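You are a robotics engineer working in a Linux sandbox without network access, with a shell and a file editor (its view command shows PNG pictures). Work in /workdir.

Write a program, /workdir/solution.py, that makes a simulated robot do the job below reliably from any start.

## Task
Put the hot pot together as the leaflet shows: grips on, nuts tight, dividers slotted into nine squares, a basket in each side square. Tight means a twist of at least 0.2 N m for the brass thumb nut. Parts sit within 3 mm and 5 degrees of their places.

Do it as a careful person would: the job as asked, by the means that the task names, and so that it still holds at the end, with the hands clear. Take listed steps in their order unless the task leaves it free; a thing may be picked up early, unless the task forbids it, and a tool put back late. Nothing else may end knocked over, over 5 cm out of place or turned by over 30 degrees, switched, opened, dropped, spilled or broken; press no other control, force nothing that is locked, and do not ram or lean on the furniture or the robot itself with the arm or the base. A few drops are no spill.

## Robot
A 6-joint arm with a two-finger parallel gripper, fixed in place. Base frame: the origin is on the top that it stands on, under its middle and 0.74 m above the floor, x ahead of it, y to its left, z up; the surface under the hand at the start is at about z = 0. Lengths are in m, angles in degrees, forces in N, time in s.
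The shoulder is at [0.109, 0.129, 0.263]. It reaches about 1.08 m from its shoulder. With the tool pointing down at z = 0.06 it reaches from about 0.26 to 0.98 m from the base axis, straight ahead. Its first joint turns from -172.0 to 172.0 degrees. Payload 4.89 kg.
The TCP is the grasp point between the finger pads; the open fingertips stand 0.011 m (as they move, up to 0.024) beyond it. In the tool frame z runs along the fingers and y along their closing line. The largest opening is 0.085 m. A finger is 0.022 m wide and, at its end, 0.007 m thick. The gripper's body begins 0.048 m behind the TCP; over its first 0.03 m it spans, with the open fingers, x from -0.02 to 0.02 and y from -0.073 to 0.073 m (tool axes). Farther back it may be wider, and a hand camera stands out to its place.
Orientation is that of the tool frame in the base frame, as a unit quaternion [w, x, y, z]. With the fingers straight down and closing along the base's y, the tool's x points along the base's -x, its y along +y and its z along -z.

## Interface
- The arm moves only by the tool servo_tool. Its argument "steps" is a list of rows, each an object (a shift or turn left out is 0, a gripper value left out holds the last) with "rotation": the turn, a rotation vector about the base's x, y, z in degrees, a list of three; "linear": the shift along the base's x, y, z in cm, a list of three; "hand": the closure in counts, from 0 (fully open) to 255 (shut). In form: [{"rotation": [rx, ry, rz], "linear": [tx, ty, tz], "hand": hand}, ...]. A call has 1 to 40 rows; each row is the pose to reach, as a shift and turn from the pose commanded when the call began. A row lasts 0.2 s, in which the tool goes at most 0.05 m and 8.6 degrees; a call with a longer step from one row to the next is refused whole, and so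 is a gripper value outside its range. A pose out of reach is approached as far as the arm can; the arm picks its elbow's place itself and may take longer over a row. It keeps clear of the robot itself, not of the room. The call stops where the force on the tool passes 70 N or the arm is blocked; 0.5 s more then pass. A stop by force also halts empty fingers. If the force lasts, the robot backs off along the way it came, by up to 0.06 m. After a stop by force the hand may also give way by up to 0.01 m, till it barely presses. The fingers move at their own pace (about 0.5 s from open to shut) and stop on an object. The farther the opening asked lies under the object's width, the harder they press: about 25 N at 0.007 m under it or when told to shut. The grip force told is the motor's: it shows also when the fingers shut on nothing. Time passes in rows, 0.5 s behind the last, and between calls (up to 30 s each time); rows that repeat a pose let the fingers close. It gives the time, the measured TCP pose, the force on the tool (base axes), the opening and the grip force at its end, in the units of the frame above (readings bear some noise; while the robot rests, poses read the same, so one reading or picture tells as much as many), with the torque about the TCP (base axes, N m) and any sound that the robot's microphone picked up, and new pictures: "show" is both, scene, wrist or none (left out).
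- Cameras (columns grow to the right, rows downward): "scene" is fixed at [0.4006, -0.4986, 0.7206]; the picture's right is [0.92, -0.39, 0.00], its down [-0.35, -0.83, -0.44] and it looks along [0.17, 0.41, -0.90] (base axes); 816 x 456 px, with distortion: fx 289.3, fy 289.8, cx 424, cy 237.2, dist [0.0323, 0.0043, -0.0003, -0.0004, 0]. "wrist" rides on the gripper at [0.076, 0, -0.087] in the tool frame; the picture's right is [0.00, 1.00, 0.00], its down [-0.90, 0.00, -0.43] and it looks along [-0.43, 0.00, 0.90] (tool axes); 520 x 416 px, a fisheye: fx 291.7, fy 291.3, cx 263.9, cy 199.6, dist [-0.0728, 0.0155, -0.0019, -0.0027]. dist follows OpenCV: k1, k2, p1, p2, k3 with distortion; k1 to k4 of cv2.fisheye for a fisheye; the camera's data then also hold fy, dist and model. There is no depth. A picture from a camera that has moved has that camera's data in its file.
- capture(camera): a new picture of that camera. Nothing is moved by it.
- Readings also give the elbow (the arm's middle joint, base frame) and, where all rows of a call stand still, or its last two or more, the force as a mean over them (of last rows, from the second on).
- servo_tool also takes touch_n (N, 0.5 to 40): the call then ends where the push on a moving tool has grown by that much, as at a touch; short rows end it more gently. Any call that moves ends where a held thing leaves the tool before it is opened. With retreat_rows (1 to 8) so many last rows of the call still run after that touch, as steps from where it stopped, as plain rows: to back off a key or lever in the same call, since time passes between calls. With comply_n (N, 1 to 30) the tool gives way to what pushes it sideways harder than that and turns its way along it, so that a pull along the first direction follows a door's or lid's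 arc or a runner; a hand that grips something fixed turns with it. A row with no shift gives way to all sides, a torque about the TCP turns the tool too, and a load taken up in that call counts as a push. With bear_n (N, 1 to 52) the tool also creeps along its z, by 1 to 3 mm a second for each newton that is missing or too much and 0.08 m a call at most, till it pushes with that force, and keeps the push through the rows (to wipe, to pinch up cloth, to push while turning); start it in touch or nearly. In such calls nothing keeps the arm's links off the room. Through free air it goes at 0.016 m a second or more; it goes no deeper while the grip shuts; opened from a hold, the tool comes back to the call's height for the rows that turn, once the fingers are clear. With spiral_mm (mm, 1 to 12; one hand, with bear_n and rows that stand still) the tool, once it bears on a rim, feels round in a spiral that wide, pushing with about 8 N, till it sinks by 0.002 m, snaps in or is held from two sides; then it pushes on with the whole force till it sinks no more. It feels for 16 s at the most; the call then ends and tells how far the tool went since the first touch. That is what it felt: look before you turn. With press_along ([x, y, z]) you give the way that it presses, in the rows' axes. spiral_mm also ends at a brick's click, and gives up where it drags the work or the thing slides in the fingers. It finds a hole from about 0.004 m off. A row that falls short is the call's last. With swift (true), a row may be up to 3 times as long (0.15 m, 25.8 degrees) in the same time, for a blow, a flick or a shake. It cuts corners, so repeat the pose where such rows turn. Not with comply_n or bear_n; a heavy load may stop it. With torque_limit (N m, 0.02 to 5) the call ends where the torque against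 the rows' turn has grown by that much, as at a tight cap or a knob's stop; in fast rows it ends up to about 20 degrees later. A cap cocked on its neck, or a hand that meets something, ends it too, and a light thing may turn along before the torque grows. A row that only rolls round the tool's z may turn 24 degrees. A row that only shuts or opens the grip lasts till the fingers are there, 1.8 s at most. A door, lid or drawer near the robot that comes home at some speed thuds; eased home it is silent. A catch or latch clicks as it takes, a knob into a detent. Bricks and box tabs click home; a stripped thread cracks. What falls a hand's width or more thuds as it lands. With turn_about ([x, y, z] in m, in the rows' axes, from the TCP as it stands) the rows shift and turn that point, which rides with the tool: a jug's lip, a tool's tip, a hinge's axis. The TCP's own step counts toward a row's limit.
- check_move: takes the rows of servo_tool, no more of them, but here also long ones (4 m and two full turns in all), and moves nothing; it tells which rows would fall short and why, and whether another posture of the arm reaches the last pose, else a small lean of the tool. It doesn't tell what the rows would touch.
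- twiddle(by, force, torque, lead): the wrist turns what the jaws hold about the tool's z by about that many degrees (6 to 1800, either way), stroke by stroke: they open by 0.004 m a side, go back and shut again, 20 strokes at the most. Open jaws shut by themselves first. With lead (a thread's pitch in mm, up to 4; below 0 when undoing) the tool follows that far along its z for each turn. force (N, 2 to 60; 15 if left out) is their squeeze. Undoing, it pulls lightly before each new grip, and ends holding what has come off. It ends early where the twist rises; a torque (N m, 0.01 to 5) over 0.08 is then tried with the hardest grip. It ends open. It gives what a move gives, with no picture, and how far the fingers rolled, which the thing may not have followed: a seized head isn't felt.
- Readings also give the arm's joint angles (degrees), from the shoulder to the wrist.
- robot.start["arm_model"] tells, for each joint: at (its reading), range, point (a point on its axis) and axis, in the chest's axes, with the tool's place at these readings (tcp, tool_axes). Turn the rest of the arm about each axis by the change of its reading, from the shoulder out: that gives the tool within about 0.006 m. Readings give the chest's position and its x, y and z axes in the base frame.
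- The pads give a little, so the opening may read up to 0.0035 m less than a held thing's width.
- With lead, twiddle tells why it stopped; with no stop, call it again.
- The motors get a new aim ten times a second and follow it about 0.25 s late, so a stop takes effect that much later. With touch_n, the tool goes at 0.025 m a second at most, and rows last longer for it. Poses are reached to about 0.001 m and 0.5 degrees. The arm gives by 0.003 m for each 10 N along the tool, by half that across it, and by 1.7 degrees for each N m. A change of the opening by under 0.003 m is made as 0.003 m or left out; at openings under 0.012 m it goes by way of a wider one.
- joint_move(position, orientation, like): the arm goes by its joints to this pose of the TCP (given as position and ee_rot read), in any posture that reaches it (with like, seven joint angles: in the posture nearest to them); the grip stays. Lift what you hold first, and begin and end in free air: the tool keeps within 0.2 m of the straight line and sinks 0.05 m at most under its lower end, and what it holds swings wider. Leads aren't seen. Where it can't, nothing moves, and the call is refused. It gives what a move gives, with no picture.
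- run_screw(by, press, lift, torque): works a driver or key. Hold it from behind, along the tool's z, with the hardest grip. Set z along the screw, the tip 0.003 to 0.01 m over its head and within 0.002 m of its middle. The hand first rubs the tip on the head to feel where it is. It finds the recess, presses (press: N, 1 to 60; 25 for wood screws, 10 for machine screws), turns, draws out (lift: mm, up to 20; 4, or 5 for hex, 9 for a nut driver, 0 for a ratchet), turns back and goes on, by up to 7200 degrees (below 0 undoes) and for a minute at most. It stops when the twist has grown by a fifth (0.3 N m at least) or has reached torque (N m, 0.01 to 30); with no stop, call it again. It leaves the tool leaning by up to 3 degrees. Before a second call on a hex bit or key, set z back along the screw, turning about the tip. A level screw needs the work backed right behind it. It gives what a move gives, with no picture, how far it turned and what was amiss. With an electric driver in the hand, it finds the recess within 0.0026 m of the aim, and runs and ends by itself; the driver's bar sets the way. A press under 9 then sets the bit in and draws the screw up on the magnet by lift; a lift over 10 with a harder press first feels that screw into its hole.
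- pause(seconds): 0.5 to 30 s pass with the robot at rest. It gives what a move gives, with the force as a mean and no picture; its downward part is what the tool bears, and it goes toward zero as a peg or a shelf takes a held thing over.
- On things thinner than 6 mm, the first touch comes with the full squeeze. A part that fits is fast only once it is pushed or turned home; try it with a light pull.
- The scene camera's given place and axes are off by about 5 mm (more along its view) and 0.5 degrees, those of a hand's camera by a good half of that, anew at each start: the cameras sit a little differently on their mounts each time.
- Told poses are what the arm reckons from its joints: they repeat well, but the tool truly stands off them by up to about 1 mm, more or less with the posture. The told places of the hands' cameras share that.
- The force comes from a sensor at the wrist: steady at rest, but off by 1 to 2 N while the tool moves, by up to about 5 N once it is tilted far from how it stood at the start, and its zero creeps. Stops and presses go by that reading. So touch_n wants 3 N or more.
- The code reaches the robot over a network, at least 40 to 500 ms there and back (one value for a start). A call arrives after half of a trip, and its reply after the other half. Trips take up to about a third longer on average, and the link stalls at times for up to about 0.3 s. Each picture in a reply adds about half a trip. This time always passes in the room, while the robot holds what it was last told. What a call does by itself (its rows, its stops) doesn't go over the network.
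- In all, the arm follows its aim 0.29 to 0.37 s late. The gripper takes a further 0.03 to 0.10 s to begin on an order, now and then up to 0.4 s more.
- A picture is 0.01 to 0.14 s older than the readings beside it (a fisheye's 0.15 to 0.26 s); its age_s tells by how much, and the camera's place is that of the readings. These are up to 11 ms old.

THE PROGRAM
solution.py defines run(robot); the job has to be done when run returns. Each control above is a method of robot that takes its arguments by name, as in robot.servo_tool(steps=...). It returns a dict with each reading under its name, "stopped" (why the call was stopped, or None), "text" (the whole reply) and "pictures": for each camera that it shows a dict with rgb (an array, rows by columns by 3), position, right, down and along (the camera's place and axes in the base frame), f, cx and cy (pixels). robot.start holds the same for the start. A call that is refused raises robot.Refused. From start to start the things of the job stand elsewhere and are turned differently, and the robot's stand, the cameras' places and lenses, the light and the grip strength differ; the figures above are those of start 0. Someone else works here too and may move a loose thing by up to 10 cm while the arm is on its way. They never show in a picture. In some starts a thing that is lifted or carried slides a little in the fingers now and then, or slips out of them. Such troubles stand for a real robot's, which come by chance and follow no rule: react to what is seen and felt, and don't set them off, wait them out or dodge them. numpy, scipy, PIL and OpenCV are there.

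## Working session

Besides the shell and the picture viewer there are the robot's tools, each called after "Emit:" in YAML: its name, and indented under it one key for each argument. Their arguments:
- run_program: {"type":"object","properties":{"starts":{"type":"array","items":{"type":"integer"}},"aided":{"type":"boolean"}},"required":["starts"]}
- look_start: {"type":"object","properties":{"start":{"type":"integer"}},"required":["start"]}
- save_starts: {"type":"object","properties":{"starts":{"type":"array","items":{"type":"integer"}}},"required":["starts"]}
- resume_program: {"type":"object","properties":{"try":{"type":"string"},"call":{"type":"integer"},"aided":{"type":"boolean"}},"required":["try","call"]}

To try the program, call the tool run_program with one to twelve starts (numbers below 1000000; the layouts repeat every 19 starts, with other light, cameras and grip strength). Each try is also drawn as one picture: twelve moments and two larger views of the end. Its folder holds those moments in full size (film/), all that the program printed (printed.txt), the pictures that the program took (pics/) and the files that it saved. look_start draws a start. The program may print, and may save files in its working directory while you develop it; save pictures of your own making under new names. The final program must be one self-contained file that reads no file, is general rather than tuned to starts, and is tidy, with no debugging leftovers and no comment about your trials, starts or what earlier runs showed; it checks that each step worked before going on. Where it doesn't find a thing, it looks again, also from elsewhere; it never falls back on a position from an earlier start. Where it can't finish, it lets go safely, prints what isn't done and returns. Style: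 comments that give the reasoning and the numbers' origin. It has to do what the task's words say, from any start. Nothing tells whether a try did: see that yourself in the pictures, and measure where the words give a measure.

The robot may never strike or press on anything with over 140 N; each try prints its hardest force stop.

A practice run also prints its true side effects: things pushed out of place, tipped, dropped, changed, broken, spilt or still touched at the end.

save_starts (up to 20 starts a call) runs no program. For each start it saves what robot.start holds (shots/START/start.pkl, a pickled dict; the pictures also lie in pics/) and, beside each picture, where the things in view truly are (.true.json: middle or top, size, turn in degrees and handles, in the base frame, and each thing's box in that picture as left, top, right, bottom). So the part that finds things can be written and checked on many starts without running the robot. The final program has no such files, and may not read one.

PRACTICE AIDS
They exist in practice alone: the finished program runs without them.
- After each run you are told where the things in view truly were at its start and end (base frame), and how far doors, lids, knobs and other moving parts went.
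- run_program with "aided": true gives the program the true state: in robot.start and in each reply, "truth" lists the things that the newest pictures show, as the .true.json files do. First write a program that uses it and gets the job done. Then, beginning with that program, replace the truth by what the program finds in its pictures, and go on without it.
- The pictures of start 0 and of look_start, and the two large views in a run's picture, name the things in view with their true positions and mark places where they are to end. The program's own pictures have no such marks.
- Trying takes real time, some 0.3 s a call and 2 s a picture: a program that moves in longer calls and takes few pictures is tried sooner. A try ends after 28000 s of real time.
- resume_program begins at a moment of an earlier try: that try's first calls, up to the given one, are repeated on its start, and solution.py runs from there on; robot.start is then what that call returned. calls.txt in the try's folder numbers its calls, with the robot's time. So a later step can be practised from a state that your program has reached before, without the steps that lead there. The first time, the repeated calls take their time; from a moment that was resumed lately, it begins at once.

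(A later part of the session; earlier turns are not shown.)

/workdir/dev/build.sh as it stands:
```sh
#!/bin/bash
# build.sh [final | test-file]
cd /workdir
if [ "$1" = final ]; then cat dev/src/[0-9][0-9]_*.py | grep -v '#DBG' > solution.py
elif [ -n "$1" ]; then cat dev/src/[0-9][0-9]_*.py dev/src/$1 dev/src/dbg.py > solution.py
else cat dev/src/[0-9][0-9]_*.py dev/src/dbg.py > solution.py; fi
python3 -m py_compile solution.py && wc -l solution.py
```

```bash
cd /workdir; cat dev/src/85_recover.py dev/src/90_job.py dev/src/dbg.py
```

```text
# ---------------------------------------------------------------------------------- recovering

MOST_LEAN = 63.0                               # of the tool, beyond which the wrist comes too low
X, Y = np.eye(3)[:2]
ROUND = heading(np.arange(0.0, 180.0, 15.0))

# Where a part that lies any way up can be pinched: (point, closing line, width, cost). Holds far
# from the middle cost more, since the part may pivot in them.
HOLDS = {"grip": [([x, 0.0, MIDDLES["grip"]], axis, width, 80.0 * abs(x)) for x in (0.0, 0.028, -0.028)
                  for axis, width in ((Y, 2 * GRIP_HALF[1]), (UP, GRIP_HEIGHT))]
         + [(MIDDLES["grip"] * UP, X, 2 * GRIP_HALF[0], 4.0)],
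         "nut": [(MIDDLES["nut"] * UP, axis, 2 * NUT_RADIUS, 0.0) for axis in ROUND]
         + [(NUT_HEIGHT / 2 * UP, UP, NUT_HEIGHT, 3.0)],
         "basket": [(MIDDLES["basket"] * UP, axis, 2 * KNOB_RADIUS, 0.0) for axis in ROUND]
         + [(BASKET_RIM / 2 * UP, axis, 2 * BASKET_RADIUS, 6.0) for axis in ROUND],
         "divider": [([x, 0.0, z], axis, width, 50.0 * abs(x)) for x in (0.0, 0.05, -0.05, 0.07, -0.07, 0.09, -0.09)
                     for z, axis, width in ((DIVIDER_HEIGHT - 0.006, Y, 0.002), (0.006, Y, 0.002),
                                            (DIVIDER_HEIGHT / 2, UP, DIVIDER_HEIGHT))]}

Pinch = collections.namedtuple("Pinch", "cost pose width opening held")


def turned(axis, angle):
    return Rotation.from_rotvec(np.radians(angle) * np.asarray(axis)).as_matrix()


def lean_of(axes):
    return np.degrees(np.arccos(np.clip(-axes[..., 2, 2], -1.0, 1.0)))


def pinches(part):
    """Ways to pinch a part from above or at a slant, deep between the pads or at their very tips.
    The pads may take a divider's faces askew, as it turns into line with them when lifted."""
    found = []
    for point, axis, width, cost in HOLDS[part.kind]:
        across = Y if abs(axis[0]) > 0.99 else unit(np.cross(axis, np.cross(X, axis)))
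        skews = (0, 15, -15, 30, -30) if width < 0.003 else (0,)
        sides = (0.0,) if part.kind == "divider" else (0.0, 0.007, -0.007)
        opening = min(0.085, width + (0.010 if width == DIVIDER_HEIGHT else 0.015))
        for sign, turn, skew in itertools.product((1, -1), range(0, 360, 15), skews):
            own = turned(axis, turn) @ np.column_stack([across, sign * axis, np.cross(across, sign * axis)])
            axes = part.axes @ turned(X, skew) @ own
            if lean_of(axes) > MOST_LEAN:
                continue
            for side, past in itertools.product(sides, (0.008, 0.005, 0.002)):
                on_pad = np.array([side, 0.0, finger_reach(width) - past])
                effort = cost + (lean_of(axes) / 35) ** 2 + abs(skew) / 15 + 150 * abs(side) + 400 * (0.008 - past)
                found.append(Pinch(effort, pose_of(part.point(point) - axes @ on_pad, axes), width, opening,
                                   Thing(part.kind, on_pad - point @ own, own.T)))
    return found


def backed(poses, by):
    """Poses drawn back along their own fingers."""
    return poses - by * np.concatenate([tool_axes(poses)[..., 2], np.zeros_like(poses[..., 3:])], -1)


def gap_to(points, balls):
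    return (np.linalg.norm(points[:, None] - balls[:, :3], axis=-1) - balls[:, 3]).min()


class Rescuer(Fitter):
    """Finds a part that has fallen or lies awkwardly, and stands it up on a free spot. Each time
    that it has let go of the part it looks at it anew, so it does not matter how the part settles."""

    def look_around(self, target, away, tilts, yaw):
        """Pictures of a point from four sides, each at the first tilt that has it in plain sight."""
        views, blocks = [], self.details()
        for side in yaw + np.arange(0.0, 360.0, 90.0):
            eyes = [target + away * turned(heading(side + 90.0), -tilt) @ UP for tilt in tilts]
            clear = [tilt for tilt, eye in zip(tilts, eyes) if in_sight(target[None], eye, blocks)]
            try:
                views.append(self.look_at(target, away, side + TURNS[:5], clear or [min(tilts)]))
            except NoWay:
                continue
        return views

    def seen_near(self, views, kind, spot, reach):
        """Parts of a kind near a spot that are not where one is known to be, the plainest first."""
        if len(views) < 2:
            return []
        if kind == "divider":
            fits = [fit_plate(views, spot, reach, self.racked + self.fitted(kind), self.details())]
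        else:
            known = [part for part in self.parts if part.kind == kind] + self.fitted(kind)
            views = [view.without([part.point(BODIES[kind]) for part in known]) for view in views]
            fits = [fit_body(views, kind, point, self.details())
                    for point in crossings(views, kind, spot, reach, self.details())[:3]]
        note('near', [(part, share) for part, share in fits])  #DBG
        return [part for part, share in sorted(fits, key=lambda pair: -pair[1]) if share > 0.4]

    def locate(self, kind, spot):
        """Looks for a stray part round a spot, and failing that all over the table. What shows
        there is then measured from closer by and at more of a slant."""
        for centre in [spot, *self.table_pieces()]:
            inward = min(1.0, 0.85 / apart(centre, SHOULDER))
            target = (SHOULDER + inward * (centre - SHOULDER)) * [1, 1, 0] + 0.08 * UP
            views = self.look_around(target, 0.29, (25, 10), self.arm.pose[3])
            for self.stray in self.seen_near(views, kind, target, 0.3):
                away = 0.2 if kind in ("grip", "nut") else 0.26
                yaw = self.stray.yaw + 90.0 * round(wrap(self.arm.pose[3] - self.stray.yaw) / 90.0)
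                close = self.look_around(self.stray.middle, away, (40, 25, 10, 55), yaw)
                found = self.seen_near(close if len(close) > 2 else close + views, kind, self.stray.middle, 0.06)
                if found:
                    self.stray = found[0]
                    self.update_parts(views, target, 0.2)
                    return
            self.stray = None
            if views:
                self.update_parts(views, target, 0.2)
        raise Trouble(f"the {kind} is nowhere to be seen")

    def free_spots(self, room):
        """Places well on the table and within easy reach that have this much room round them."""
        plan = Plan(self.overview, self.pot.place, 0.5, 0.0, 0.02)
        on_table = plan.mean_over(plan.share("table"), ring(0.0, room + 0.03), room + 0.03, 0.0) > 0.8
        gaps = distance(plan.points, self.blocks(but=[self.stray]) + STAND)
        awkward = np.maximum(0.0, np.abs(np.linalg.norm((plan.points - SHOULDER)[..., :2], axis=-1) - 0.6) - 0.1)
        worth = 1.0 + np.minimum(gaps, room + 0.08) - awkward - 0.1 * np.linalg.norm(plan.points - self.arm.point, axis=-1)
        return [place for _, place, _ in plan.peaks(lambda _: worth, [0.0], 0.0, 0.07, on_table & (gaps > room))[:10]]

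    def can_pinch(self, poses, opening, width, blocks):
        """For poses at which the jaws shut or open, the least gap on the hand's way there."""
        gaps = np.minimum(*[clearance(poses, hand_balls(jaws), blocks) for jaws in (opening, width)])
        for way in (backed(poses, 0.015), *(raised(backed(poses, 0.03), lift) for lift in (0.0, 0.025, 0.05, 0.1))):
            free = gaps > 0
            if free.any():
                gaps[free] = np.minimum(gaps[free], clearance(way[free], hand_balls(opening), blocks))
        return gaps

    def free_pinches(self, part):
        """The pinches with which the hand gets to a part, the best first. The fingertips have to
        rub on the table to catch the edges of a divider that lies flat on it."""
        floor = block(part.place, 0.0, 0.0, 0.0, -0.004 if part.kind == "divider" else -0.001, 5.0)
        blocks = [b for b in self.details() if distance(part.middle, [b]) < 0.35]
        found = []
        for (width, opening), group in itertools.groupby(sorted(pinches(part), key=lambda pinch: pinch.width),
                                                         lambda pinch: (pinch.width, pinch.opening)):
            body = hand_balls(width)[hand_balls(width)[:, 2] < -0.03]
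            group = [pinch for pinch in group if gap_to(pinch.held.skin, body) > 0.002]
            poses = np.array([pinch.pose for pinch in group]).reshape(-1, 6)
            gaps = self.can_pinch(poses, opening, width, blocks)
            over_floor = clearance(poses, hand_balls(width), [floor])
            found += [pinch._replace(cost=pinch.cost + 500.0 * max(0.0, 0.006 - gap))
                      for pinch, gap, over in zip(group, gaps, over_floor) if gap > 0.0005 and over > 0]
        return sorted(found, key=lambda pinch: pinch.cost)

    def table_pose(self, held, width, up, slack, spots):
        """The best pose for letting go of a part on the table, with `up` (in the tool's axes)
        within `slack` of upright; or None."""
        lean = math.degrees(math.acos(np.clip(-up[2], -1.0, 1.0)))
        opening = min(0.085, width + 0.012)
        for eased in np.linspace(0.0, min(slack, lean), 4):
            if lean - eased > MOST_LEAN:
                continue
            upward = turned(unit(np.cross(UP, up) + 1e-9), eased) @ up
            balls, skin = hand_balls(opening), held.skin
            height = max(-(skin @ upward).min(), (balls[:, 3] - balls[:, :3] @ upward).max() - 0.002)
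            if height + (skin @ upward).min() > 0.005:
                continue           # the hand would meet the table first, and the part would fall
            leans = np.degrees([math.asin(-upward[0]), math.atan2(-upward[1], -upward[2])])
            for spot in spots:
                poses = np.array([make_pose(height * UP, yaw, *leans) for yaw in np.arange(0.0, 360.0, 20.0)])
                poses[:, :2] = (spot - tool_axes(poses) @ skin.mean(0))[:, :2]
                gaps = np.minimum(self.can_pinch(poses, opening, width, self.blocks(but=[self.stray])),
                                  posture(poses)[0] / 2)
                if gaps.max() > 0.003:
                    return poses[np.argmax(np.minimum(gaps, 0.015) - 0.002 * self.turning(poses) - (gaps <= 0.003))]
        return None

    def rim_places(self):
        """Where a divider can lie across the pot's rim, its top edge standing 17 mm out over it,
        so that the hand can take it by its faces and stand it up."""
        places = []
        for turn, side in itertools.product((90, -90, 100, -100, 80, -80), (1, -1)):
            out = heading(self.pot.yaw + turn)
            axes = np.column_stack([side * np.cross(UP, out), side * UP, out])
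            divider = Thing("divider", self.pot.place + 0.075 * out + (RIM_TOP + 0.001) * UP, axes)
            if side < 0 and places and np.allclose(places[-1].place, divider.place):
                places.append(divider)
            elif side > 0 and any(pinch.held.axes[2, 2] < -0.7 for pinch in self.free_pinches(divider)):
                places.append(divider)
        return places

    def plan_move(self, part, skip):
        """A pinch and a pose at which to let go that bring a part nearer to standing upright: at
        once if that can be done; else by way of its side (a nut) or of the pot's rim (a divider);
        else just out into the open. The `skip` best pinches have failed before."""
        spots = self.free_spots(0.12 if part.kind == "divider" else 0.06)
        options = self.free_pinches(part)

        def on_table(up, slack):
            return lambda pinch: self.table_pose(pinch.held, pinch.width, up(pinch.held.axes), slack, spots)

        def on_rim(pinch):
            poses = np.array([tool_pose(pinch.held, place) for place in rim]).reshape(-1, 6)
            poses = poses[lean_of(tool_axes(poses)) < MOST_LEAN]
            free = self.can_pinch(poses, pinch.opening, pinch.width, self.details()) > 0.0005
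            return poses[free][0] if free.any() and pinch.width > 0.003 else None

        def nearer(axis):
            return -axis * np.sign(axis[2] + 1e-9)

        if part.kind == "divider":
            stages = [on_table(lambda axes: axes[:, 2], 0.0), on_rim, on_table(lambda axes: nearer(axes[:, 1]), 55.0)]
        elif part.kind == "grip":
            stages = [on_table(lambda axes: nearer(axes[:, 2]), 48.0)]
        else:
            stages = [on_table(lambda axes: axes[:, 2], 15.0),
                      on_table(lambda axes: unit(axes[2, 2] * axes[:, 2] - UP + 1e-9), 12.0)]
        for stage in stages:
            rim = self.rim_places() if stage is on_rim else []
            tried, plans = set(), []
            for pinch in options:
                key = (pinch.width, *pinch.held.axes.round(2).ravel())
                goal = None if key in tried else stage(pinch)
                tried.add(key)
                if goal is not None:
                    plans.append((pinch.cost + (lean_of(tool_axes(goal)) / 35) ** 2, pinch, goal))
                if len(plans) > 5 + skip:
                    break
            if plans:
                note('stage', stages.index(stage), len(options), len(plans))  #DBG
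                return sorted(plans, key=lambda plan: plan[0])[skip % len(plans)][1:]
        raise Trouble(f"the hand cannot get at the {part.kind} where it lies")

    def reach_in(self, pose):
        """Goes to just behind a pose among the pot's or the rack's pieces, coming from above."""
        near = backed(pose, 0.03)
        self.travel([raised(near, lift) for lift in (0.05, 0.075, 0.1, 0.13)])
        if self.arm.feel(near, 6.0, pace=0.005):
            raise Trouble("the hand met something on its way down")
        self.arm.settle_on(near)

    def lift_out(self):
        """Lifts what is held, first 2 cm the way in which it comes free most easily."""
        start, blocks = self.arm.pose, self.details() + TABLE
        skin = self.load(self.held).skin

        def ease(step):
            way = np.array([step / 3, step, step + 0.02 * UP, step + 0.04 * UP, step + 0.07 * UP])
            hand = clearance(start + np.pad(way, ((0, 0), (0, 3))), hand_balls(self.width), blocks)
            load = distance(skin + way[:, None], blocks).min(1)
            return np.minimum(hand, 0.003).sum() + np.minimum(load, 0.003).sum() + 0.1 * step[2]

        step = max([0.02 * UP, *rings((0.012, 0.016), (0.018, 0.008))[::2]], key=ease)
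        note('lift', step * 1e3)  #DBG
        if self.arm.feel(shifted(start, step), 15.0) or self.arm.feel(shifted(start, step + 0.07 * UP), 15.0, pace=0.005):
            self.arm.feel(start, 8.0)
            raise Trouble(f"the {self.held.kind} is caught on something")

    def pinch(self, pinch):
        self.arm.jaws(pinch.opening)
        self.reach_in(pinch.pose)
        self.arm.feel(pinch.pose, 6.0)
        if np.linalg.norm(self.arm.point - pinch.pose[:3]) > 0.004:
            raise Trouble("the fingers met something short of the part")
        self.width = self.arm.jaws(0.0)
        note('pinch', pinch.pose, pinch.width, pinch.held.place * 1e3, self.width, self.arm.reading['ft_force'])  #DBG
        if not -min(0.004, pinch.width / 2) < self.width - pinch.width < 0.008:
            raise Trouble(f"the jaws shut to {self.width * 1000:.1f} mm, which is no {pinch.held.kind}")
        self.width, self.held = pinch.width, pinch.held
        self.lift_out()
        self.stray = None

    def set_down(self, goal):
        """Feels the held part down till it stands, and loosens the jaws."""
        self.travel([raised(goal, lift) for lift in (0.05, 0.075, 0.1)])
        self.arm.settle_on(raised(goal, 0.02))
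        self.press_down(goal[2], 4.0)
        note('set down', self.arm.pose, (self.arm.point[2] - goal[2]) * 1e3)  #DBG
        self.stray, self.held = self.load(self.held), None
        self.arm.straight(raised(self.arm.pose, 0.001))
        self.arm.jaws(min(0.085, self.width + 0.012))

    def back_off(self):
        """Opens the hand and draws it back along its fingers, and then up."""
        self.held = None
        if self.arm.opening < 0.07:
            self.arm.jaws(max(0.014, self.arm.opening + 0.004))
        self.arm.feel(backed(self.arm.pose, 0.03), 15.0, pace=0.005)
        self.arm.straight(from_polar(above(to_polar(self.arm.pose), self.arm.point[2] + 0.08)[None])[0])

    def take_anew(self):
        """Shifts the loose jaws along a divider that stands on the table, to hold it as usual."""
        divider = upright("divider", self.stray.middle * [1, 1, 0], self.stray.yaw)
        turn = 0 if abs(wrap(self.arm.pose[3] - divider.yaw)) < 90 else 180
        grasp = Grasp(divider, turn, -25, 0.002, 0.014, 0.0)
        self.arm.straight(grasp.pose)
        shift, plain = divider_shift(self.arm.look(), divider, ends=(near_end(divider, self.arm.axes),))
        note('anew', shift * 1e3, plain)  #DBG
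        if plain > 0.3 and abs(shift) < 0.015:
            grasp = grasp.on(divider.moved(np.array([shift, 0, 0, 0, 0, 0])))
        self.close_on(grasp)
        self.stray = None
        self.arm.straight(raised(self.arm.pose, 0.11))

    def put_aside(self):
        """Stands the held part on a free spot, from where it can be taken anew."""
        kind = self.held.kind
        goal = self.table_pose(self.held, self.width, self.held.axes[:, 2], 0.0 if kind == "divider" else 15.0,
                               self.free_spots(0.12 if kind == "divider" else 0.06))
        if goal is None:
            raise Trouble(f"there is no free spot for the {kind}")
        self.set_down(goal)

    def is_settled(self, part, seats):
        """Takes a part into account that sits in one of these seats, or stands where it can be
        fetched from as usual; tells whether it does."""
        for seat in seats:
            off = min(np.linalg.norm(part.place - place.place) + 0.0005 * part.tilt
                      + (0.0 if part.kind in ROUND_KINDS else 0.001 * abs(wrap(part.yaw - place.yaw)))
                      for place in seat.on(self.pot))
            if off < 0.005:
                self.seated = seat
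                return True
        standing = upright(part.kind, part.place, part.yaw)
        if part.kind == "divider":
            along, across, _ = np.abs((part.middle - self.rack.place) @ self.rack.axes)
            in_rack = along < 0.02 and across < 0.07
            if part.tilt < 7 and abs(part.middle[2] + DIVIDER_HEIGHT / 2 - RACK_TOP) < 0.003 and in_rack:
                return True
        elif part.tilt < 10 and abs(part.place[2]) < 0.003:
            standing.place[2] = 0.0
            if self.best_grasp([standing], seats[0].on(self.pot), lambda _: self.blocks(but=[self.stray])):
                self.parts.append(standing)
                return True
        return False

    def recover(self, seats, spot):
        """Brings a stray part back into the job. A divider ends up in the hand."""
        kind, failures = seats[0].kind, 0
        for _ in range(8):
            self.arm.jaws(0.085)
            self.locate(kind, spot)
            part, spot = self.stray, self.stray.middle
            if (kind == "grip" and part.tilt > 90) or (kind == "divider" and not seats[0].slots_up):
                part = part.flipped()
            note('located', part, part.tilt)  #DBG
            if self.is_settled(part, seats):
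                self.stray = None
                return
            if kind == "divider" and part.skin[:, 2].max() < 0.005:
                part = centred(kind, part.middle * [1, 1, 0] + 0.001 * UP, flat_axes(part))
            pinch, goal = self.plan_move(part, failures)
            try:
                self.pinch(pinch)
                self.set_down(goal)
                spot = self.stray.middle
                if kind == "divider" and self.stray.tilt < 5:
                    self.take_anew()
                    return
            except Trouble as trouble:
                note('FAILED', trouble)  #DBG
                if self.held and self.stray is None and not isinstance(trouble, Dropped):
                    raise
                failures += 1
                spot = self.arm.point
            self.back_off()
        raise Trouble(f"the {kind} could not be stood up again")


def flat_axes(divider):
    """A divider's axes once it is laid quite flat."""
    y = np.sign(divider.axes[2, 1]) * UP
    x = heading(bearing(divider.axes[:, 0]))
    return np.column_stack([x, y, np.cross(x, y)])


# ---------------------------------------------------------------------------------- the job

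ANY_TURN = range(0, 360, 15)
SEATS = ([Seat("grip", [side * STUD_X, 0.0, LUG_TOP], (90, -90)) for side in (1, -1)]
         + [Seat("nut", [side * STUD_X, 0.0, NUT_REST], ANY_TURN) for side in (1, -1)]
         + [Seat("divider", [0.0, side * SLOT_X, POT_FLOOR], (0, 180), slots_up=True) for side in (1, -1)]
         + [Seat("divider", [side * SLOT_X, 0.0, POT_FLOOR], (90, -90)) for side in (1, -1)]
         + [Seat("basket", SQUARE_X * heading(turn) + POT_FLOOR * UP, ANY_TURN) for turn in (0.0, 90.0, 180.0, 270.0)])


class Job(Rescuer):
    def open_seats(self):
        """The empty seats of the leaflet's first step that is not done."""
        empty = [seat for seat in SEATS if seat not in self.filled]
        return [seat for seat in empty if (seat.kind, seat.slots_up) == (empty[0].kind, empty[0].slots_up)]

    def finish(self, seat):
        if seat.kind == "nut":
            self.tighten(seat)
        self.filled.append(seat)
        self.pot.kind = POT_KINDS[len(self.fitted("grip"))]

    def fill(self, seat):
        if not self.held:
            if seat.kind in ("grip", "nut"):
                self.look_into_pot(self.arm.pose[3], self.arm.pose[3] + 180.0)
            if seat.kind == "divider":
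                self.fetch_divider(seat.slots_up, seat.on(self.pot))
            else:
                self.fetch_part(seat.kind, seat.on(self.pot))
        self.put(seat)
        self.let_go()
        if not self.sits(seat):
            raise Astray(f"the {seat.kind} does not sit in its place", self.pot.point(seat.place))
        self.finish(seat)

    def mend(self, trouble):
        """Gets back to a state from which the job can go on: a part that would not go in is taken
        anew, and a stray one is fetched back."""
        seats = self.open_seats()
        if isinstance(trouble, Dropped):
            self.back_off()
        elif self.held:
            self.put_aside()
            if seats[0].kind == "divider":
                self.take_anew()
                return
            self.back_off()
            trouble = Astray(str(trouble), self.stray.middle)
        if isinstance(trouble, Astray):
            self.seated = None
            self.recover(seats, trouble.spot)
            if self.seated:
                self.finish(self.seated)

    def work(self):
        trouble, setbacks = None, collections.Counter()
        while self.open_seats():
            seat = self.open_seats()[0]
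            note('==', seat.kind)  #DBG
            try:
                if trouble:
                    self.mend(trouble)
                else:
                    self.fill(seat)
                trouble = None
            except Trouble as new:
                print(f"{seat.kind}: {new}")
                note('TROUBLE', new)  #DBG
                setbacks[seat] += 1
                if setbacks[seat] > 5:
                    raise
                trouble = new


def run(robot):
    job = Job(robot)
    try:
        job.survey()
        job.work()
        job.look_into_pot(job.arm.pose[3])
    except Trouble as trouble:
        print(f"Not finished: {trouble}")

_LOG = open('log.txt', 'w')
_ROBOT = {'n': 0, 'clock': 0}
def _fmt(x):
    if isinstance(x, Thing):
        return f"{x.kind}[{x.place[0]*1e3:.1f},{x.place[1]*1e3:.1f},{x.place[2]*1e3:.1f} yaw {x.yaw:.2f} tilt {np.degrees(x.axes[2,0]):.1f},{np.degrees(x.axes[2,1]):.1f}]"
    if isinstance(x, (float, np.floating)): return f"{x:.4g}"
    if isinstance(x, np.ndarray): return np.array2string(x, precision=4 if np.abs(x).max(initial=0) < 1.5 else 2, suppress_small=True, max_line_width=300)
    if isinstance(x, (list, tuple)): return '(' + ' '.join(_fmt(y) for y in x) + ')'
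    return str(x)
def note(*a):
    _LOG.write(f"[{_ROBOT['n']} {_ROBOT['clock']}] " + ' '.join(_fmt(x) for x in a) + '\n'); _LOG.flush()
class _Spy:
    def __init__(s, r): s._r = r; s.start = r.start; s.Refused = r.Refused; s.calls = []
    def __getattr__(s, name):
        f = getattr(s._r, name)
        def g(**kw):
            r = f(**kw); _ROBOT['n'] += 1; _ROBOT['clock'] = r.get('clock', _ROBOT['clock'])
            s.calls.append((_ROBOT['n'], name, kw, {k: ({c: {a: b for a, b in p.items() if a != 'rgb'} for c, p in v.items()} if k == 'pictures' else v) for k, v in r.items()}))
            if r.get('stopped'): note('  STOP', name, r['stopped'].replace('the force on the tool changed by as much as was asked','touch').split('; the commanded')[0], r.get('position'), r.get('ft_force'), r.get('opening'))
            snd = [l for l in r['text'].split('\n') if 'sound' in l or 'heard' in l]
            if snd: note('  SOUND', snd)
            return r
        return g
_run = run
def run(robot):
    import pickle, time
    spy = _Spy(robot); t = time.process_time()
    try: _run(spy)
    finally:
        note('cpu', time.process_time() - t); pickle.dump(spy.calls, open('calls.pkl', 'wb'))

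# practice only: let go of the load part way, to try the recovery
_INJ = {'left': None, 'plan': None, 'count': 0}
_close_on, _let_go = Picker.close_on, Fitter.let_go
def _close(s, grasp):
    _close_on(s, grasp)
    if _INJ['plan'] and grasp.thing.place[2] < 0.05:
        _INJ['left'] = _INJ['plan'](grasp.thing.kind)
        if _INJ['left'] is not None: note('ARMED', grasp.thing.kind, _INJ['left'])
Picker.close_on = _close
_servo = Arm.servo
def _servo_inj(s, rows, **o):
    if _INJ['left'] is not None and ('touch_n' in o or 'hand' in rows[0]): _INJ['left'] = None
    if _INJ['left'] is not None and 'linear' in rows[0]:
        p = np.array([[0, 0, 0]] + [r['linear'] for r in rows]) / 100
        d = np.cumsum(np.linalg.norm(np.diff(p, axis=0), axis=1))
        if d[-1] > _INJ['left']:
            k = min(int(np.argmax(d > _INJ['left'])) + 1, len(rows) - 1); _INJ['left'] = None
            rows = [dict(r) for r in rows[:k + 2]]
            for r in rows[k:]: r['hand'] = float(np.interp(min(0.085, s.opening + 0.025), JAW_OPENINGS, JAW_COUNTS))
            _servo(s, rows, **o); _servo(s, [{'hand': 255.0}] * 3)
            note('INJECTED', s.point)
            raise Dropped("it slipped out of the fingers", s.point)
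        _INJ['left'] -= d[-1]
    return _servo(s, rows, **o)
Arm.servo = _servo_inj
```

```bash
cd /workdir; cat dev/log.sh dev/runlib.py dev/ed.py dev/plan.py dev/src/t4.py; ls runs | tail -20; dev/build.sh
```

```text
#!/bin/bash
# log.sh start [grep pattern]
d=$(ls -d /workdir/runs/*_start$1 | tail -1)
grep -v 'spot \|rack rack' $d/log.txt | grep -E "${2:-.}" | cut -c1-${3:-200}
exec(open('/workdir/dev/lib.py').read())
def mount_of(run):
    l=[x for x in open(f'/workdir/runs/{run}/log.txt') if 'calib' in x][0]
    a=re.findall(r'\[([-\d. e]+)\]',l.split('calib')[1]); m=np.array(a[0].split(),float)*1e-3; r=np.radians(np.array(a[1].split(),float)); return np.r_[m,r]
class Run:
    def __init__(s,run):
        if not os.path.isdir(f'/workdir/runs/{run}'): run=os.path.basename(sorted(glob.glob(f'/workdir/runs/*_start{run}'))[-1])
        s.run=run; s.calls=pickle.load(open(f'/workdir/runs/{run}/calls.pkl','rb')); s.by={c[0]:c for c in s.calls}
        try: s.mount=mount_of(run)
        except Exception: s.mount=np.zeros(6)
        ns=[c[0] for c in s.calls if 'wrist' in (c[3].get('pictures') or {})]
        s.png=dict(zip(ns,pics(run)[1:]))
    def arm(s,n):
        class R: start=s.by[n][3]
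        a=Arm(R); a.mount=s.mount; return a
    def view(s,n): return view_of(s.png[n],s.by[n][3]['opening'],s.mount)
    def img(s,n):
        im=cv2.imread(s.png[n]); cv2.putText(im,str(n),(230,410),0,0.7,(0,255,255),2); return im
    def truth(s,n,name=''): return [(t['name'],t['centre'],t['yaw'],t['tilt']) for t in s.by[n][3].get('truth',[]) if name in t['name']]
    def show(s,ns,cols=3):
        tile([s.img(n) for n in ns if n in s.png],cols)
    def last(s,k,upto=10**9): return [n for n in s.png if n<=upto][-k:]
def drawfit(r,n,t,S=2,reach=3,box=(0,0,520,330)):
    v=r.view(n); x0,y0,w,h=box
    im=cv2.resize(r.img(n)[y0:y0+h,x0:x0+w],None,fx=S,fy=S,interpolation=cv2.INTER_CUBIC)
    pts,edges,nor,_=trace(v,t,reach)
    f=lambda u:tuple(np.round(((u-[x0,y0]+.5)*S-.5)*16).astype(int))
    for u in v.project(t.point(OUTLINES[t.kind][0]((v.place-t.place)@t.axes)[:,0])): cv2.circle(im,f(u),12,(255,255,0),-1,cv2.LINE_AA,4)
    miss=((v.project(t.point(pts))-edges)*nor).sum(1)
    for u,m in zip(edges,miss): cv2.circle(im,f(u),24,(0,0,255) if abs(m)<1 else (255,0,255),-1,cv2.LINE_AA,4)
    return im
def sub(f,a,b):
    f='/workdir/dev/src/'+f
    s=open(f).read(); assert s.count(a)==1,(f,a,s.count(a)); open(f,'w').write(s.replace(a,b))
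def between(f,a,b,new):
    f='/workdir/dev/src/'+f
    s=open(f).read(); assert s.count(a)==1,(f,a,s.count(a)); i=s.index(a); j=s.index(b,i) if b else len(s)
    open(f,'w').write(s[:i]+new+s[j:])
"""kinematic dry run of the planner on the true layouts"""
exec(open('/workdir/dev/lib.py').read())
exec(open('/workdir/dev/src/90_job.py').read())
def note(*a): pass
class FakeArm:
    def __init__(s,p): s.pose=make_pose(p,0.0); s.opening=0.085; s.len=0; s.mount=np.zeros(6)
    point=property(lambda s:s.pose[:3]); axes=property(lambda s:tool_axes(s.pose))
    def follow(s,rows,**k):
        assert posture(rows)[0].min()>-0.012,'reach'
        s.len+=len(rows); s.pose=rows[-1].copy(); s.pose[3]=wrap(s.pose[3]); return False
    def straight(s,g): s.follow(np.array([g]))
    def jaws(s,o): s.opening=o; return o
    def look(s): return None
def layout(k,rng=None):
    T=truth(k); st=pickle.load(open(f'/workdir/shots/{k}/start.pkl','rb'))
    J=json.load(open('/workdir/dev/layouts.json'))[str(k)]
    j=Job.__new__(Job); j.arm=FakeArm([*st['position'][:2],0.4]); j.held=None; j.filled=[]
    j.pot=upright('pot',J['pot'][:2]+[0],J['pot'][2]); j.leaflet=upright('leaflet',J['leaflet'][:2]+[0],J['leaflet'][2]); j.rack=upright('rack',J['rack'][:2]+[0],J['rack'][2])
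    j.parts=[upright(kind,p[:2]+[0],p[2]) for kind in LOOSE_KINDS for p in J[kind]]
    return j
def dry(j):
    bad=[]; info=[]
    j.look_round(j.pot.place+OVER_ALL*UP)
    divs=[(j.rack.moved(np.array([0,y,0.01,0,0,0])),i<2) for i,y in enumerate((-.06,-.02,.02,.06))]
    for d,_ in divs: d.kind='divider'
    for seat in SEATS:
        try:
            seats=seat.on(j.pot)
            if seat.kind in('grip','nut'):
                for y in (j.arm.pose[3],j.arm.pose[3]+180): j.look_at(j.pot.point([0,0,.06]),0.26,y+TURNS,(15,0,30))
            if seat.kind=='divider':
                j.look_at(j.rack.place+RACK_TOP*UP,0.28,j.rack.yaw+np.array([0,180,90,-90]),easiest_first=True)
                g=j.best_grasp([d for d,u in divs if u==seat.slots_up],seats,lambda d:j.blocks(but=[j.rack])+[b for o,_ in divs if o is not d for b in blocks_of(o)])
                if not g: raise Trouble('no grasp')
                divs=[x for x in divs if x[0] is not g.thing]
            else:
                ch=lambda: j.best_grasp([p for p in j.parts if p.kind==seat.kind],seats,lambda p:j.blocks(but=[p]))
                g=ch()
                if not g: raise Trouble('no grasp')
                j.look_at(g.thing.place,0.33,g.pose[3]+TURNS); g=ch()
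            info.append(f'{g.pitch}'+('e' if seat.kind=='grip' and g.turn%180 else ''))
            j.arm.jaws(g.opening); j.travel([raised(g.pose,HOVER)]); j.arm.straight(g.pose); j.width=j.arm.jaws(g.width)
            if seat.kind!='divider': j.parts.remove(g.thing)
            j.held=in_tool(g.posed,g.pose); j.arm.straight(raised(g.pose,0.11))
            c=j.seat_costs(j.held,j.width+0.012,seats)
            goal=tool_pose(j.held,seats[c.argmin()]); j.travel([raised(goal,LEAD_IN[seat.kind]-seat.place[2])]); j.arm.straight(goal); j.let_go()
            j.filled.append(seat)
        except (Trouble,AssertionError) as t:
            bad.append(f'{seat.kind}: {t} @{sys.exc_info()[2].tb_lineno}'); j.held=None
    return info,bad
if __name__=='__main__':
    for k in map(int,sys.argv[1:] or range(19)):
        t=time.time(); j=layout(k); info,bad=dry(j); print(k,' '.join(info),j.arm.len,bad,round(time.time()-t))
ANY_TURN = range(0, 360, 15)
SEATS = ([Seat("grip", [side * STUD_X, 0.0, LUG_TOP], (90, -90)) for side in (1, -1)]
         + [Seat("nut", [side * STUD_X, 0.0, NUT_REST], ANY_TURN) for side in (1, -1)]
         + [Seat("divider", [0.0, side * SLOT_X, POT_FLOOR], (0, 180), slots_up=True) for side in (1, -1)]
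         + [Seat("divider", [side * SLOT_X, 0.0, POT_FLOOR], (90, -90)) for side in (1, -1)]
         + [Seat("basket", SQUARE_X * heading(turn) + POT_FLOOR * UP, ANY_TURN) for turn in (0.0, 90.0, 180.0, 270.0)])


def run(robot):
    j = Fitter(robot); j.survey()
    rng = np.random.default_rng(int(abs(j.arm.mount[0]) * 1e9))
    k = rng.integers(0, 5)
    def go(seat, drop):
        _INJ['plan'] = (lambda kind: 9.0) if drop else None
        try:
            if seat.kind == 'divider':
                def plan(kind): return rng.uniform(0.06, 0.13 + apart(j.arm.point, j.pot.place))
                _INJ['plan'] = plan if drop else None
                j.fetch_divider(seat.slots_up, seat.on(j.pot))
            else:
                def plan(kind): return rng.uniform(0.06, 0.12 + apart(j.arm.point, j.pot.point(seat.place)))
                _INJ['plan'] = plan if drop else None
                j.fetch_part(seat.kind, seat.on(j.pot))
            j.put(seat); j.let_go(); j.filled.append(seat)
        except Dropped:
            j.held = None; spot = j.arm.point * [1, 1, 0]
            j.arm.straight(raised(j.arm.pose, 0.06)); j.arm.jaws(0.085); ns = []
            y0 = j.arm.pose[3]
            for turn in (0, 90, 180, 270):
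                try: j.look_at(spot + 0.03 * UP, 0.32, y0 + turn + TURNS[:5], (25, 10, 0)); ns.append(_ROBOT['n'])
                except NoWay: pass
            note('DROP', seat.kind, *ns)
            return False
        except Trouble as t:
            note('TROUBLE', t)
            if j.held: raise
            return False
        return True
    try:
        for i, seat in enumerate(SEATS[4:8]):
            if not go(seat, i >= k): break
        for seat in SEATS[8:11] + SEATS[:1] + SEATS[2:3]:
            go(seat, True)
    except Trouble as t: note('END', t)
019_start15
019_start16
019_start17
019_start18
020_start13
020_start14
020_start18
020_start38
020_start40
020_start41
021_start41
021_start43
021_start44
021_start46
021_start47
021_start48
021_start49
021_start51
021_start52
021_start55
2267 solution.py
```

Emit:
run_program:
  starts: [38,40,7,9]
  aided: true

```text
start 38: the program ran to its end; ended at 2054 s after 652 calls; force stops 0; side effects: none; picture: runs/022_start38/film.png
truly, at the start (base frame, m): hot pot middle [0.58, -0.306, 0.042], turned -180.0 degrees; divider middle [0.918, -0.213, 0.039], turned -102.0 degrees; divider middle [0.879, -0.204, 0.039], turned -102.0 degrees; divider middle [0.839, -0.196, 0.039], turned -102.0 degrees; divider middle [0.8, -0.187, 0.039], turned -102.0 degrees; dipping basket middle [0.574, -0.111, 0.055], turned 140.0 degrees; dipping basket middle [0.094, -0.444, 0.055], turned -120.0 degrees; dipping basket middle [0.324, -0.289, 0.055], turned -45.0 degrees; dipping basket middle [0.225, -0.304, 0.055], turned 6.0 degrees; wooden grip middle [0.235, -0.521, 0.007], turned 116.0 degrees; wooden grip middle [0.415, -0.047, 0.007], turned 61.0 degrees; brass thumb nut middle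 [0.366, -0.424, 0.007], turned -165.0 degrees; brass thumb nut middle [0.283, -0.404, 0.007], turned -81.0 degrees; leaflet middle [0.567, -0.599, 0.133], turned -175.0 degrees
truly, at the end (base frame, m): hot pot middle [0.58, -0.304, 0.042], turned -180.0 degrees; divider middle [0.581, -0.269, 0.033], turned -180.0 degrees; divider middle [0.581, -0.34, 0.033], turned -180.0 degrees; divider middle [0.617, -0.304, 0.033], turned -90.0 degrees; divider middle [0.545, -0.305, 0.033], turned -90.0 degrees; dipping basket middle [0.506, -0.305, 0.059], turned 125.0 degrees; dipping basket middle [0.58, -0.231, 0.059], turned -60.0 degrees; dipping basket middle [0.654, -0.304, 0.059], turned -29.0 degrees; dipping basket middle [0.177, -0.589, 0.055], turned -131.0 degrees; wooden grip middle [0.435, -0.305, 0.065], turned -180.0 degrees; wooden grip middle [0.726, -0.304, 0.065], turned 0.0 degrees; brass thumb nut middle [0.434, -0.304, 0.079], turned -152.0 degrees; brass thumb nut middle [0.726, -0.304, 0.079], turned -60.0 degrees
nut: the jaws shut to 0.0 mm, which is no nut
basket: it slipped out of the fingers
basket: the basket does not stand so that it can be taken as usual
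basket: a move ended early: stopped in row 12: the arm was blocked (hand on something outside); the commanded pose is now the measured one
basket: no basket stands on the table
basket: a move ended early: stopped in row 12: the arm was blocked (hand on something outside); the commanded pose is now the measured one
basket: a move ended early: stopped in row 2: the arm was blocked; the commanded pose is now the measured one
basket: a move ended early: stopped in row 3: the arm was blocked; the commanded pose is now the measured one
basket: no basket stands on the table
basket: a move ended early: stopped in row 17: the arm was blocked (hand on something outside); the commanded pose is now the measured one
Not finished: a move ended early: stopped in row 17: the arm was blocked (hand on something outside); the commanded pose is now the measured one

start 40: the program ran to its end; ended at 1434 s after 416 calls; force stops 0; side effects: none; picture: runs/022_start40/film.png
truly, at the start (base frame, m): hot pot middle [0.506, -0.242, 0.042], turned 139.0 degrees; divider middle [0.414, 0.172, 0.039], turned 9.0 degrees; divider middle [0.42, 0.133, 0.039], turned 9.0 degrees; divider middle [0.426, 0.093, 0.039], turned 9.0 degrees; divider middle [0.433, 0.054, 0.039], turned 9.0 degrees; dipping basket middle [0.929, -0.562, 0.055], turned 63.0 degrees; dipping basket middle [0.742, -0.217, 0.055], turned 68.0 degrees; dipping basket middle [1.034, -0.293, 0.055], turned 139.0 degrees; dipping basket middle [0.709, -0.469, 0.055], turned -64.0 degrees; wooden grip middle [0.924, -0.305, 0.007], turned -98.0 degrees; wooden grip middle [0.71, -0.337, 0.007], turned 121.0 degrees; brass thumb nut middle [0.799, -0.408, 0.007], turned -180.0 degrees; brass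 thumb nut middle [0.819, -0.478, 0.007], turned 134.0 degrees; divider rack middle [0.423, 0.113, 0.014], turned -81.0 degrees
truly, at the end (base frame, m): hot pot middle [0.505, -0.241, 0.042], turned 140.0 degrees; divider middle [0.482, -0.268, 0.033], turned -40.0 degrees; divider middle [0.528, -0.213, 0.033], turned -40.0 degrees; divider middle [0.477, -0.217, 0.033], turned 49.0 degrees; divider middle [0.532, -0.264, 0.033], turned 50.0 degrees; dipping basket middle [0.551, -0.185, 0.059], turned 97.0 degrees; dipping basket middle [0.449, -0.193, 0.059], turned 60.0 degrees; dipping basket middle [0.56, -0.288, 0.059], turned 159.0 degrees; dipping basket middle [0.458, -0.295, 0.059], turned -56.0 degrees; wooden grip middle [0.616, -0.335, 0.065], turned -40.0 degrees; wooden grip middle [0.394, -0.145, 0.065], turned 139.0 degrees; brass thumb nut middle [0.394, -0.146, 0.079], turned -173.0 degrees; brass thumb nut middle [0.616, -0.335, 0.079], turned 130.0 degrees; divider rack middle [0.423, 0.113, 0.014], turned -81.0 degrees; leaflet middle [0.871, -0.036, 0.133], turned -45.0 degrees
nut: the jaws shut to 0.0 mm, which is no nut

start 7: the program ran to its end; ended at 1284 s after 412 calls; force stops 0; side effects: none; picture: runs/022_start7/film.png
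truly, at the start (base frame, m): hot pot middle [0.269, 0.568, 0.042], turned 19.0 degrees; divider middle [0.337, 0.202, 0.039], turned -156.0 degrees; divider middle [0.321, 0.239, 0.039], turned -156.0 degrees; divider middle [0.304, 0.276, 0.039], turned -156.0 degrees; divider middle [0.288, 0.312, 0.039], turned -156.0 degrees; dipping basket middle [0.195, 0.868, 0.055], turned -129.0 degrees; dipping basket middle [0.314, 0.803, 0.055], turned 118.0 degrees; dipping basket middle [0.214, 0.774, 0.055], turned 93.0 degrees; dipping basket middle [0.297, 0.95, 0.055], turned 38.0 degrees; wooden grip middle [0.032, 0.87, 0.007], turned -113.0 degrees; wooden grip middle [0.056, 0.982, 0.007], turned 168.0 degrees; brass thumb nut middle [-0.057, 0.833, 0.007], turned 29.0 degrees; brass thumb nut middle [0.114, 0.803, 0.007], turned -71.0 degrees; leaflet middle [-0.063, 0.545, 0.133], turned 96.0 degrees
truly, at the end (base frame, m): hot pot middle [0.269, 0.566, 0.042], turned 19.0 degrees; divider middle [0.258, 0.6, 0.033], turned -161.0 degrees; divider middle [0.281, 0.532, 0.033], turned -161.0 degrees; divider middle [0.303, 0.578, 0.033], turned -71.0 degrees; divider middle [0.236, 0.554, 0.033], turned -71.0 degrees; dipping basket middle [0.337, 0.59, 0.059], turned -140.0 degrees; dipping basket middle [0.2, 0.542, 0.059], turned 122.0 degrees; dipping basket middle [0.245, 0.635, 0.059], turned 79.0 degrees; dipping basket middle [0.294, 0.496, 0.059], turned 27.0 degrees; wooden grip middle [0.408, 0.613, 0.065], turned -161.0 degrees; wooden grip middle [0.131, 0.518, 0.065], turned -161.0 degrees; brass thumb nut middle [0.131, 0.519, 0.079], turned 0.0 degrees; brass thumb nut middle [0.408, 0.613, 0.079], turned -108.0 degrees; leaflet middle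 [-0.063, 0.545, 0.133], turned 96.0 degrees; divider rack middle [0.313, 0.257, 0.014], turned 114.0 degrees
grip: it slipped out of the fingers

start 9: the program ran to its end; ended at 1461 s after 461 calls; force stops 0; side effects: none; picture: runs/022_start9/film.png
truly, at the start (base frame, m): hot pot middle [0.532, -0.15, 0.042], turned -40.0 degrees; divider middle [0.316, 0.155, 0.039], turned 43.0 degrees; divider middle [0.344, 0.126, 0.039], turned 43.0 degrees; divider middle [0.371, 0.097, 0.039], turned 43.0 degrees; divider middle [0.399, 0.068, 0.039], turned 43.0 degrees; dipping basket middle [0.74, -0.397, 0.055], turned -170.0 degrees; dipping basket middle [0.671, -0.476, 0.055], turned -138.0 degrees; dipping basket middle [0.974, -0.349, 0.055], turned 170.0 degrees; dipping basket middle [0.816, -0.457, 0.055], turned 142.0 degrees; wooden grip middle [0.408, -0.305, 0.007], turned -92.0 degrees; wooden grip middle [0.651, -0.333, 0.007], turned 131.0 degrees; brass thumb nut middle [0.752, -0.231, 0.007], turned 129.0 degrees; brass thumb nut middle [0.938, -0.476, 0.007], turned -110.0 degrees
truly, at the end (base frame, m): hot pot middle [0.53, -0.149, 0.042], turned -41.0 degrees; divider middle [0.507, -0.176, 0.033], turned -41.0 degrees; divider middle [0.554, -0.121, 0.033], turned -41.0 degrees; divider middle [0.503, -0.125, 0.033], turned 50.0 degrees; divider middle [0.558, -0.172, 0.033], turned 49.0 degrees; dipping basket middle [0.482, -0.204, 0.059], turned -166.0 degrees; dipping basket middle [0.474, -0.102, 0.059], turned -119.0 degrees; dipping basket middle [0.578, -0.094, 0.059], turned 173.0 degrees; dipping basket middle [0.586, -0.197, 0.059], turned 146.0 degrees; wooden grip middle [0.419, -0.054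, 0.065], turned -41.0 degrees; wooden grip middle [0.641, -0.244, 0.065], turned 139.0 degrees; brass thumb nut middle [0.42, -0.054, 0.079], turned 121.0 degrees; brass thumb nut middle [0.641, -0.244, 0.079], turned -116.0 degrees; leaflet middle [0.744, 0.002, 0.133], turned -46.0 degrees; divider rack middle [0.358, 0.111, 0.014], turned -46.0 degrees
divider: it slipped out of the fingers
basket: it slipped out of the fingers
```

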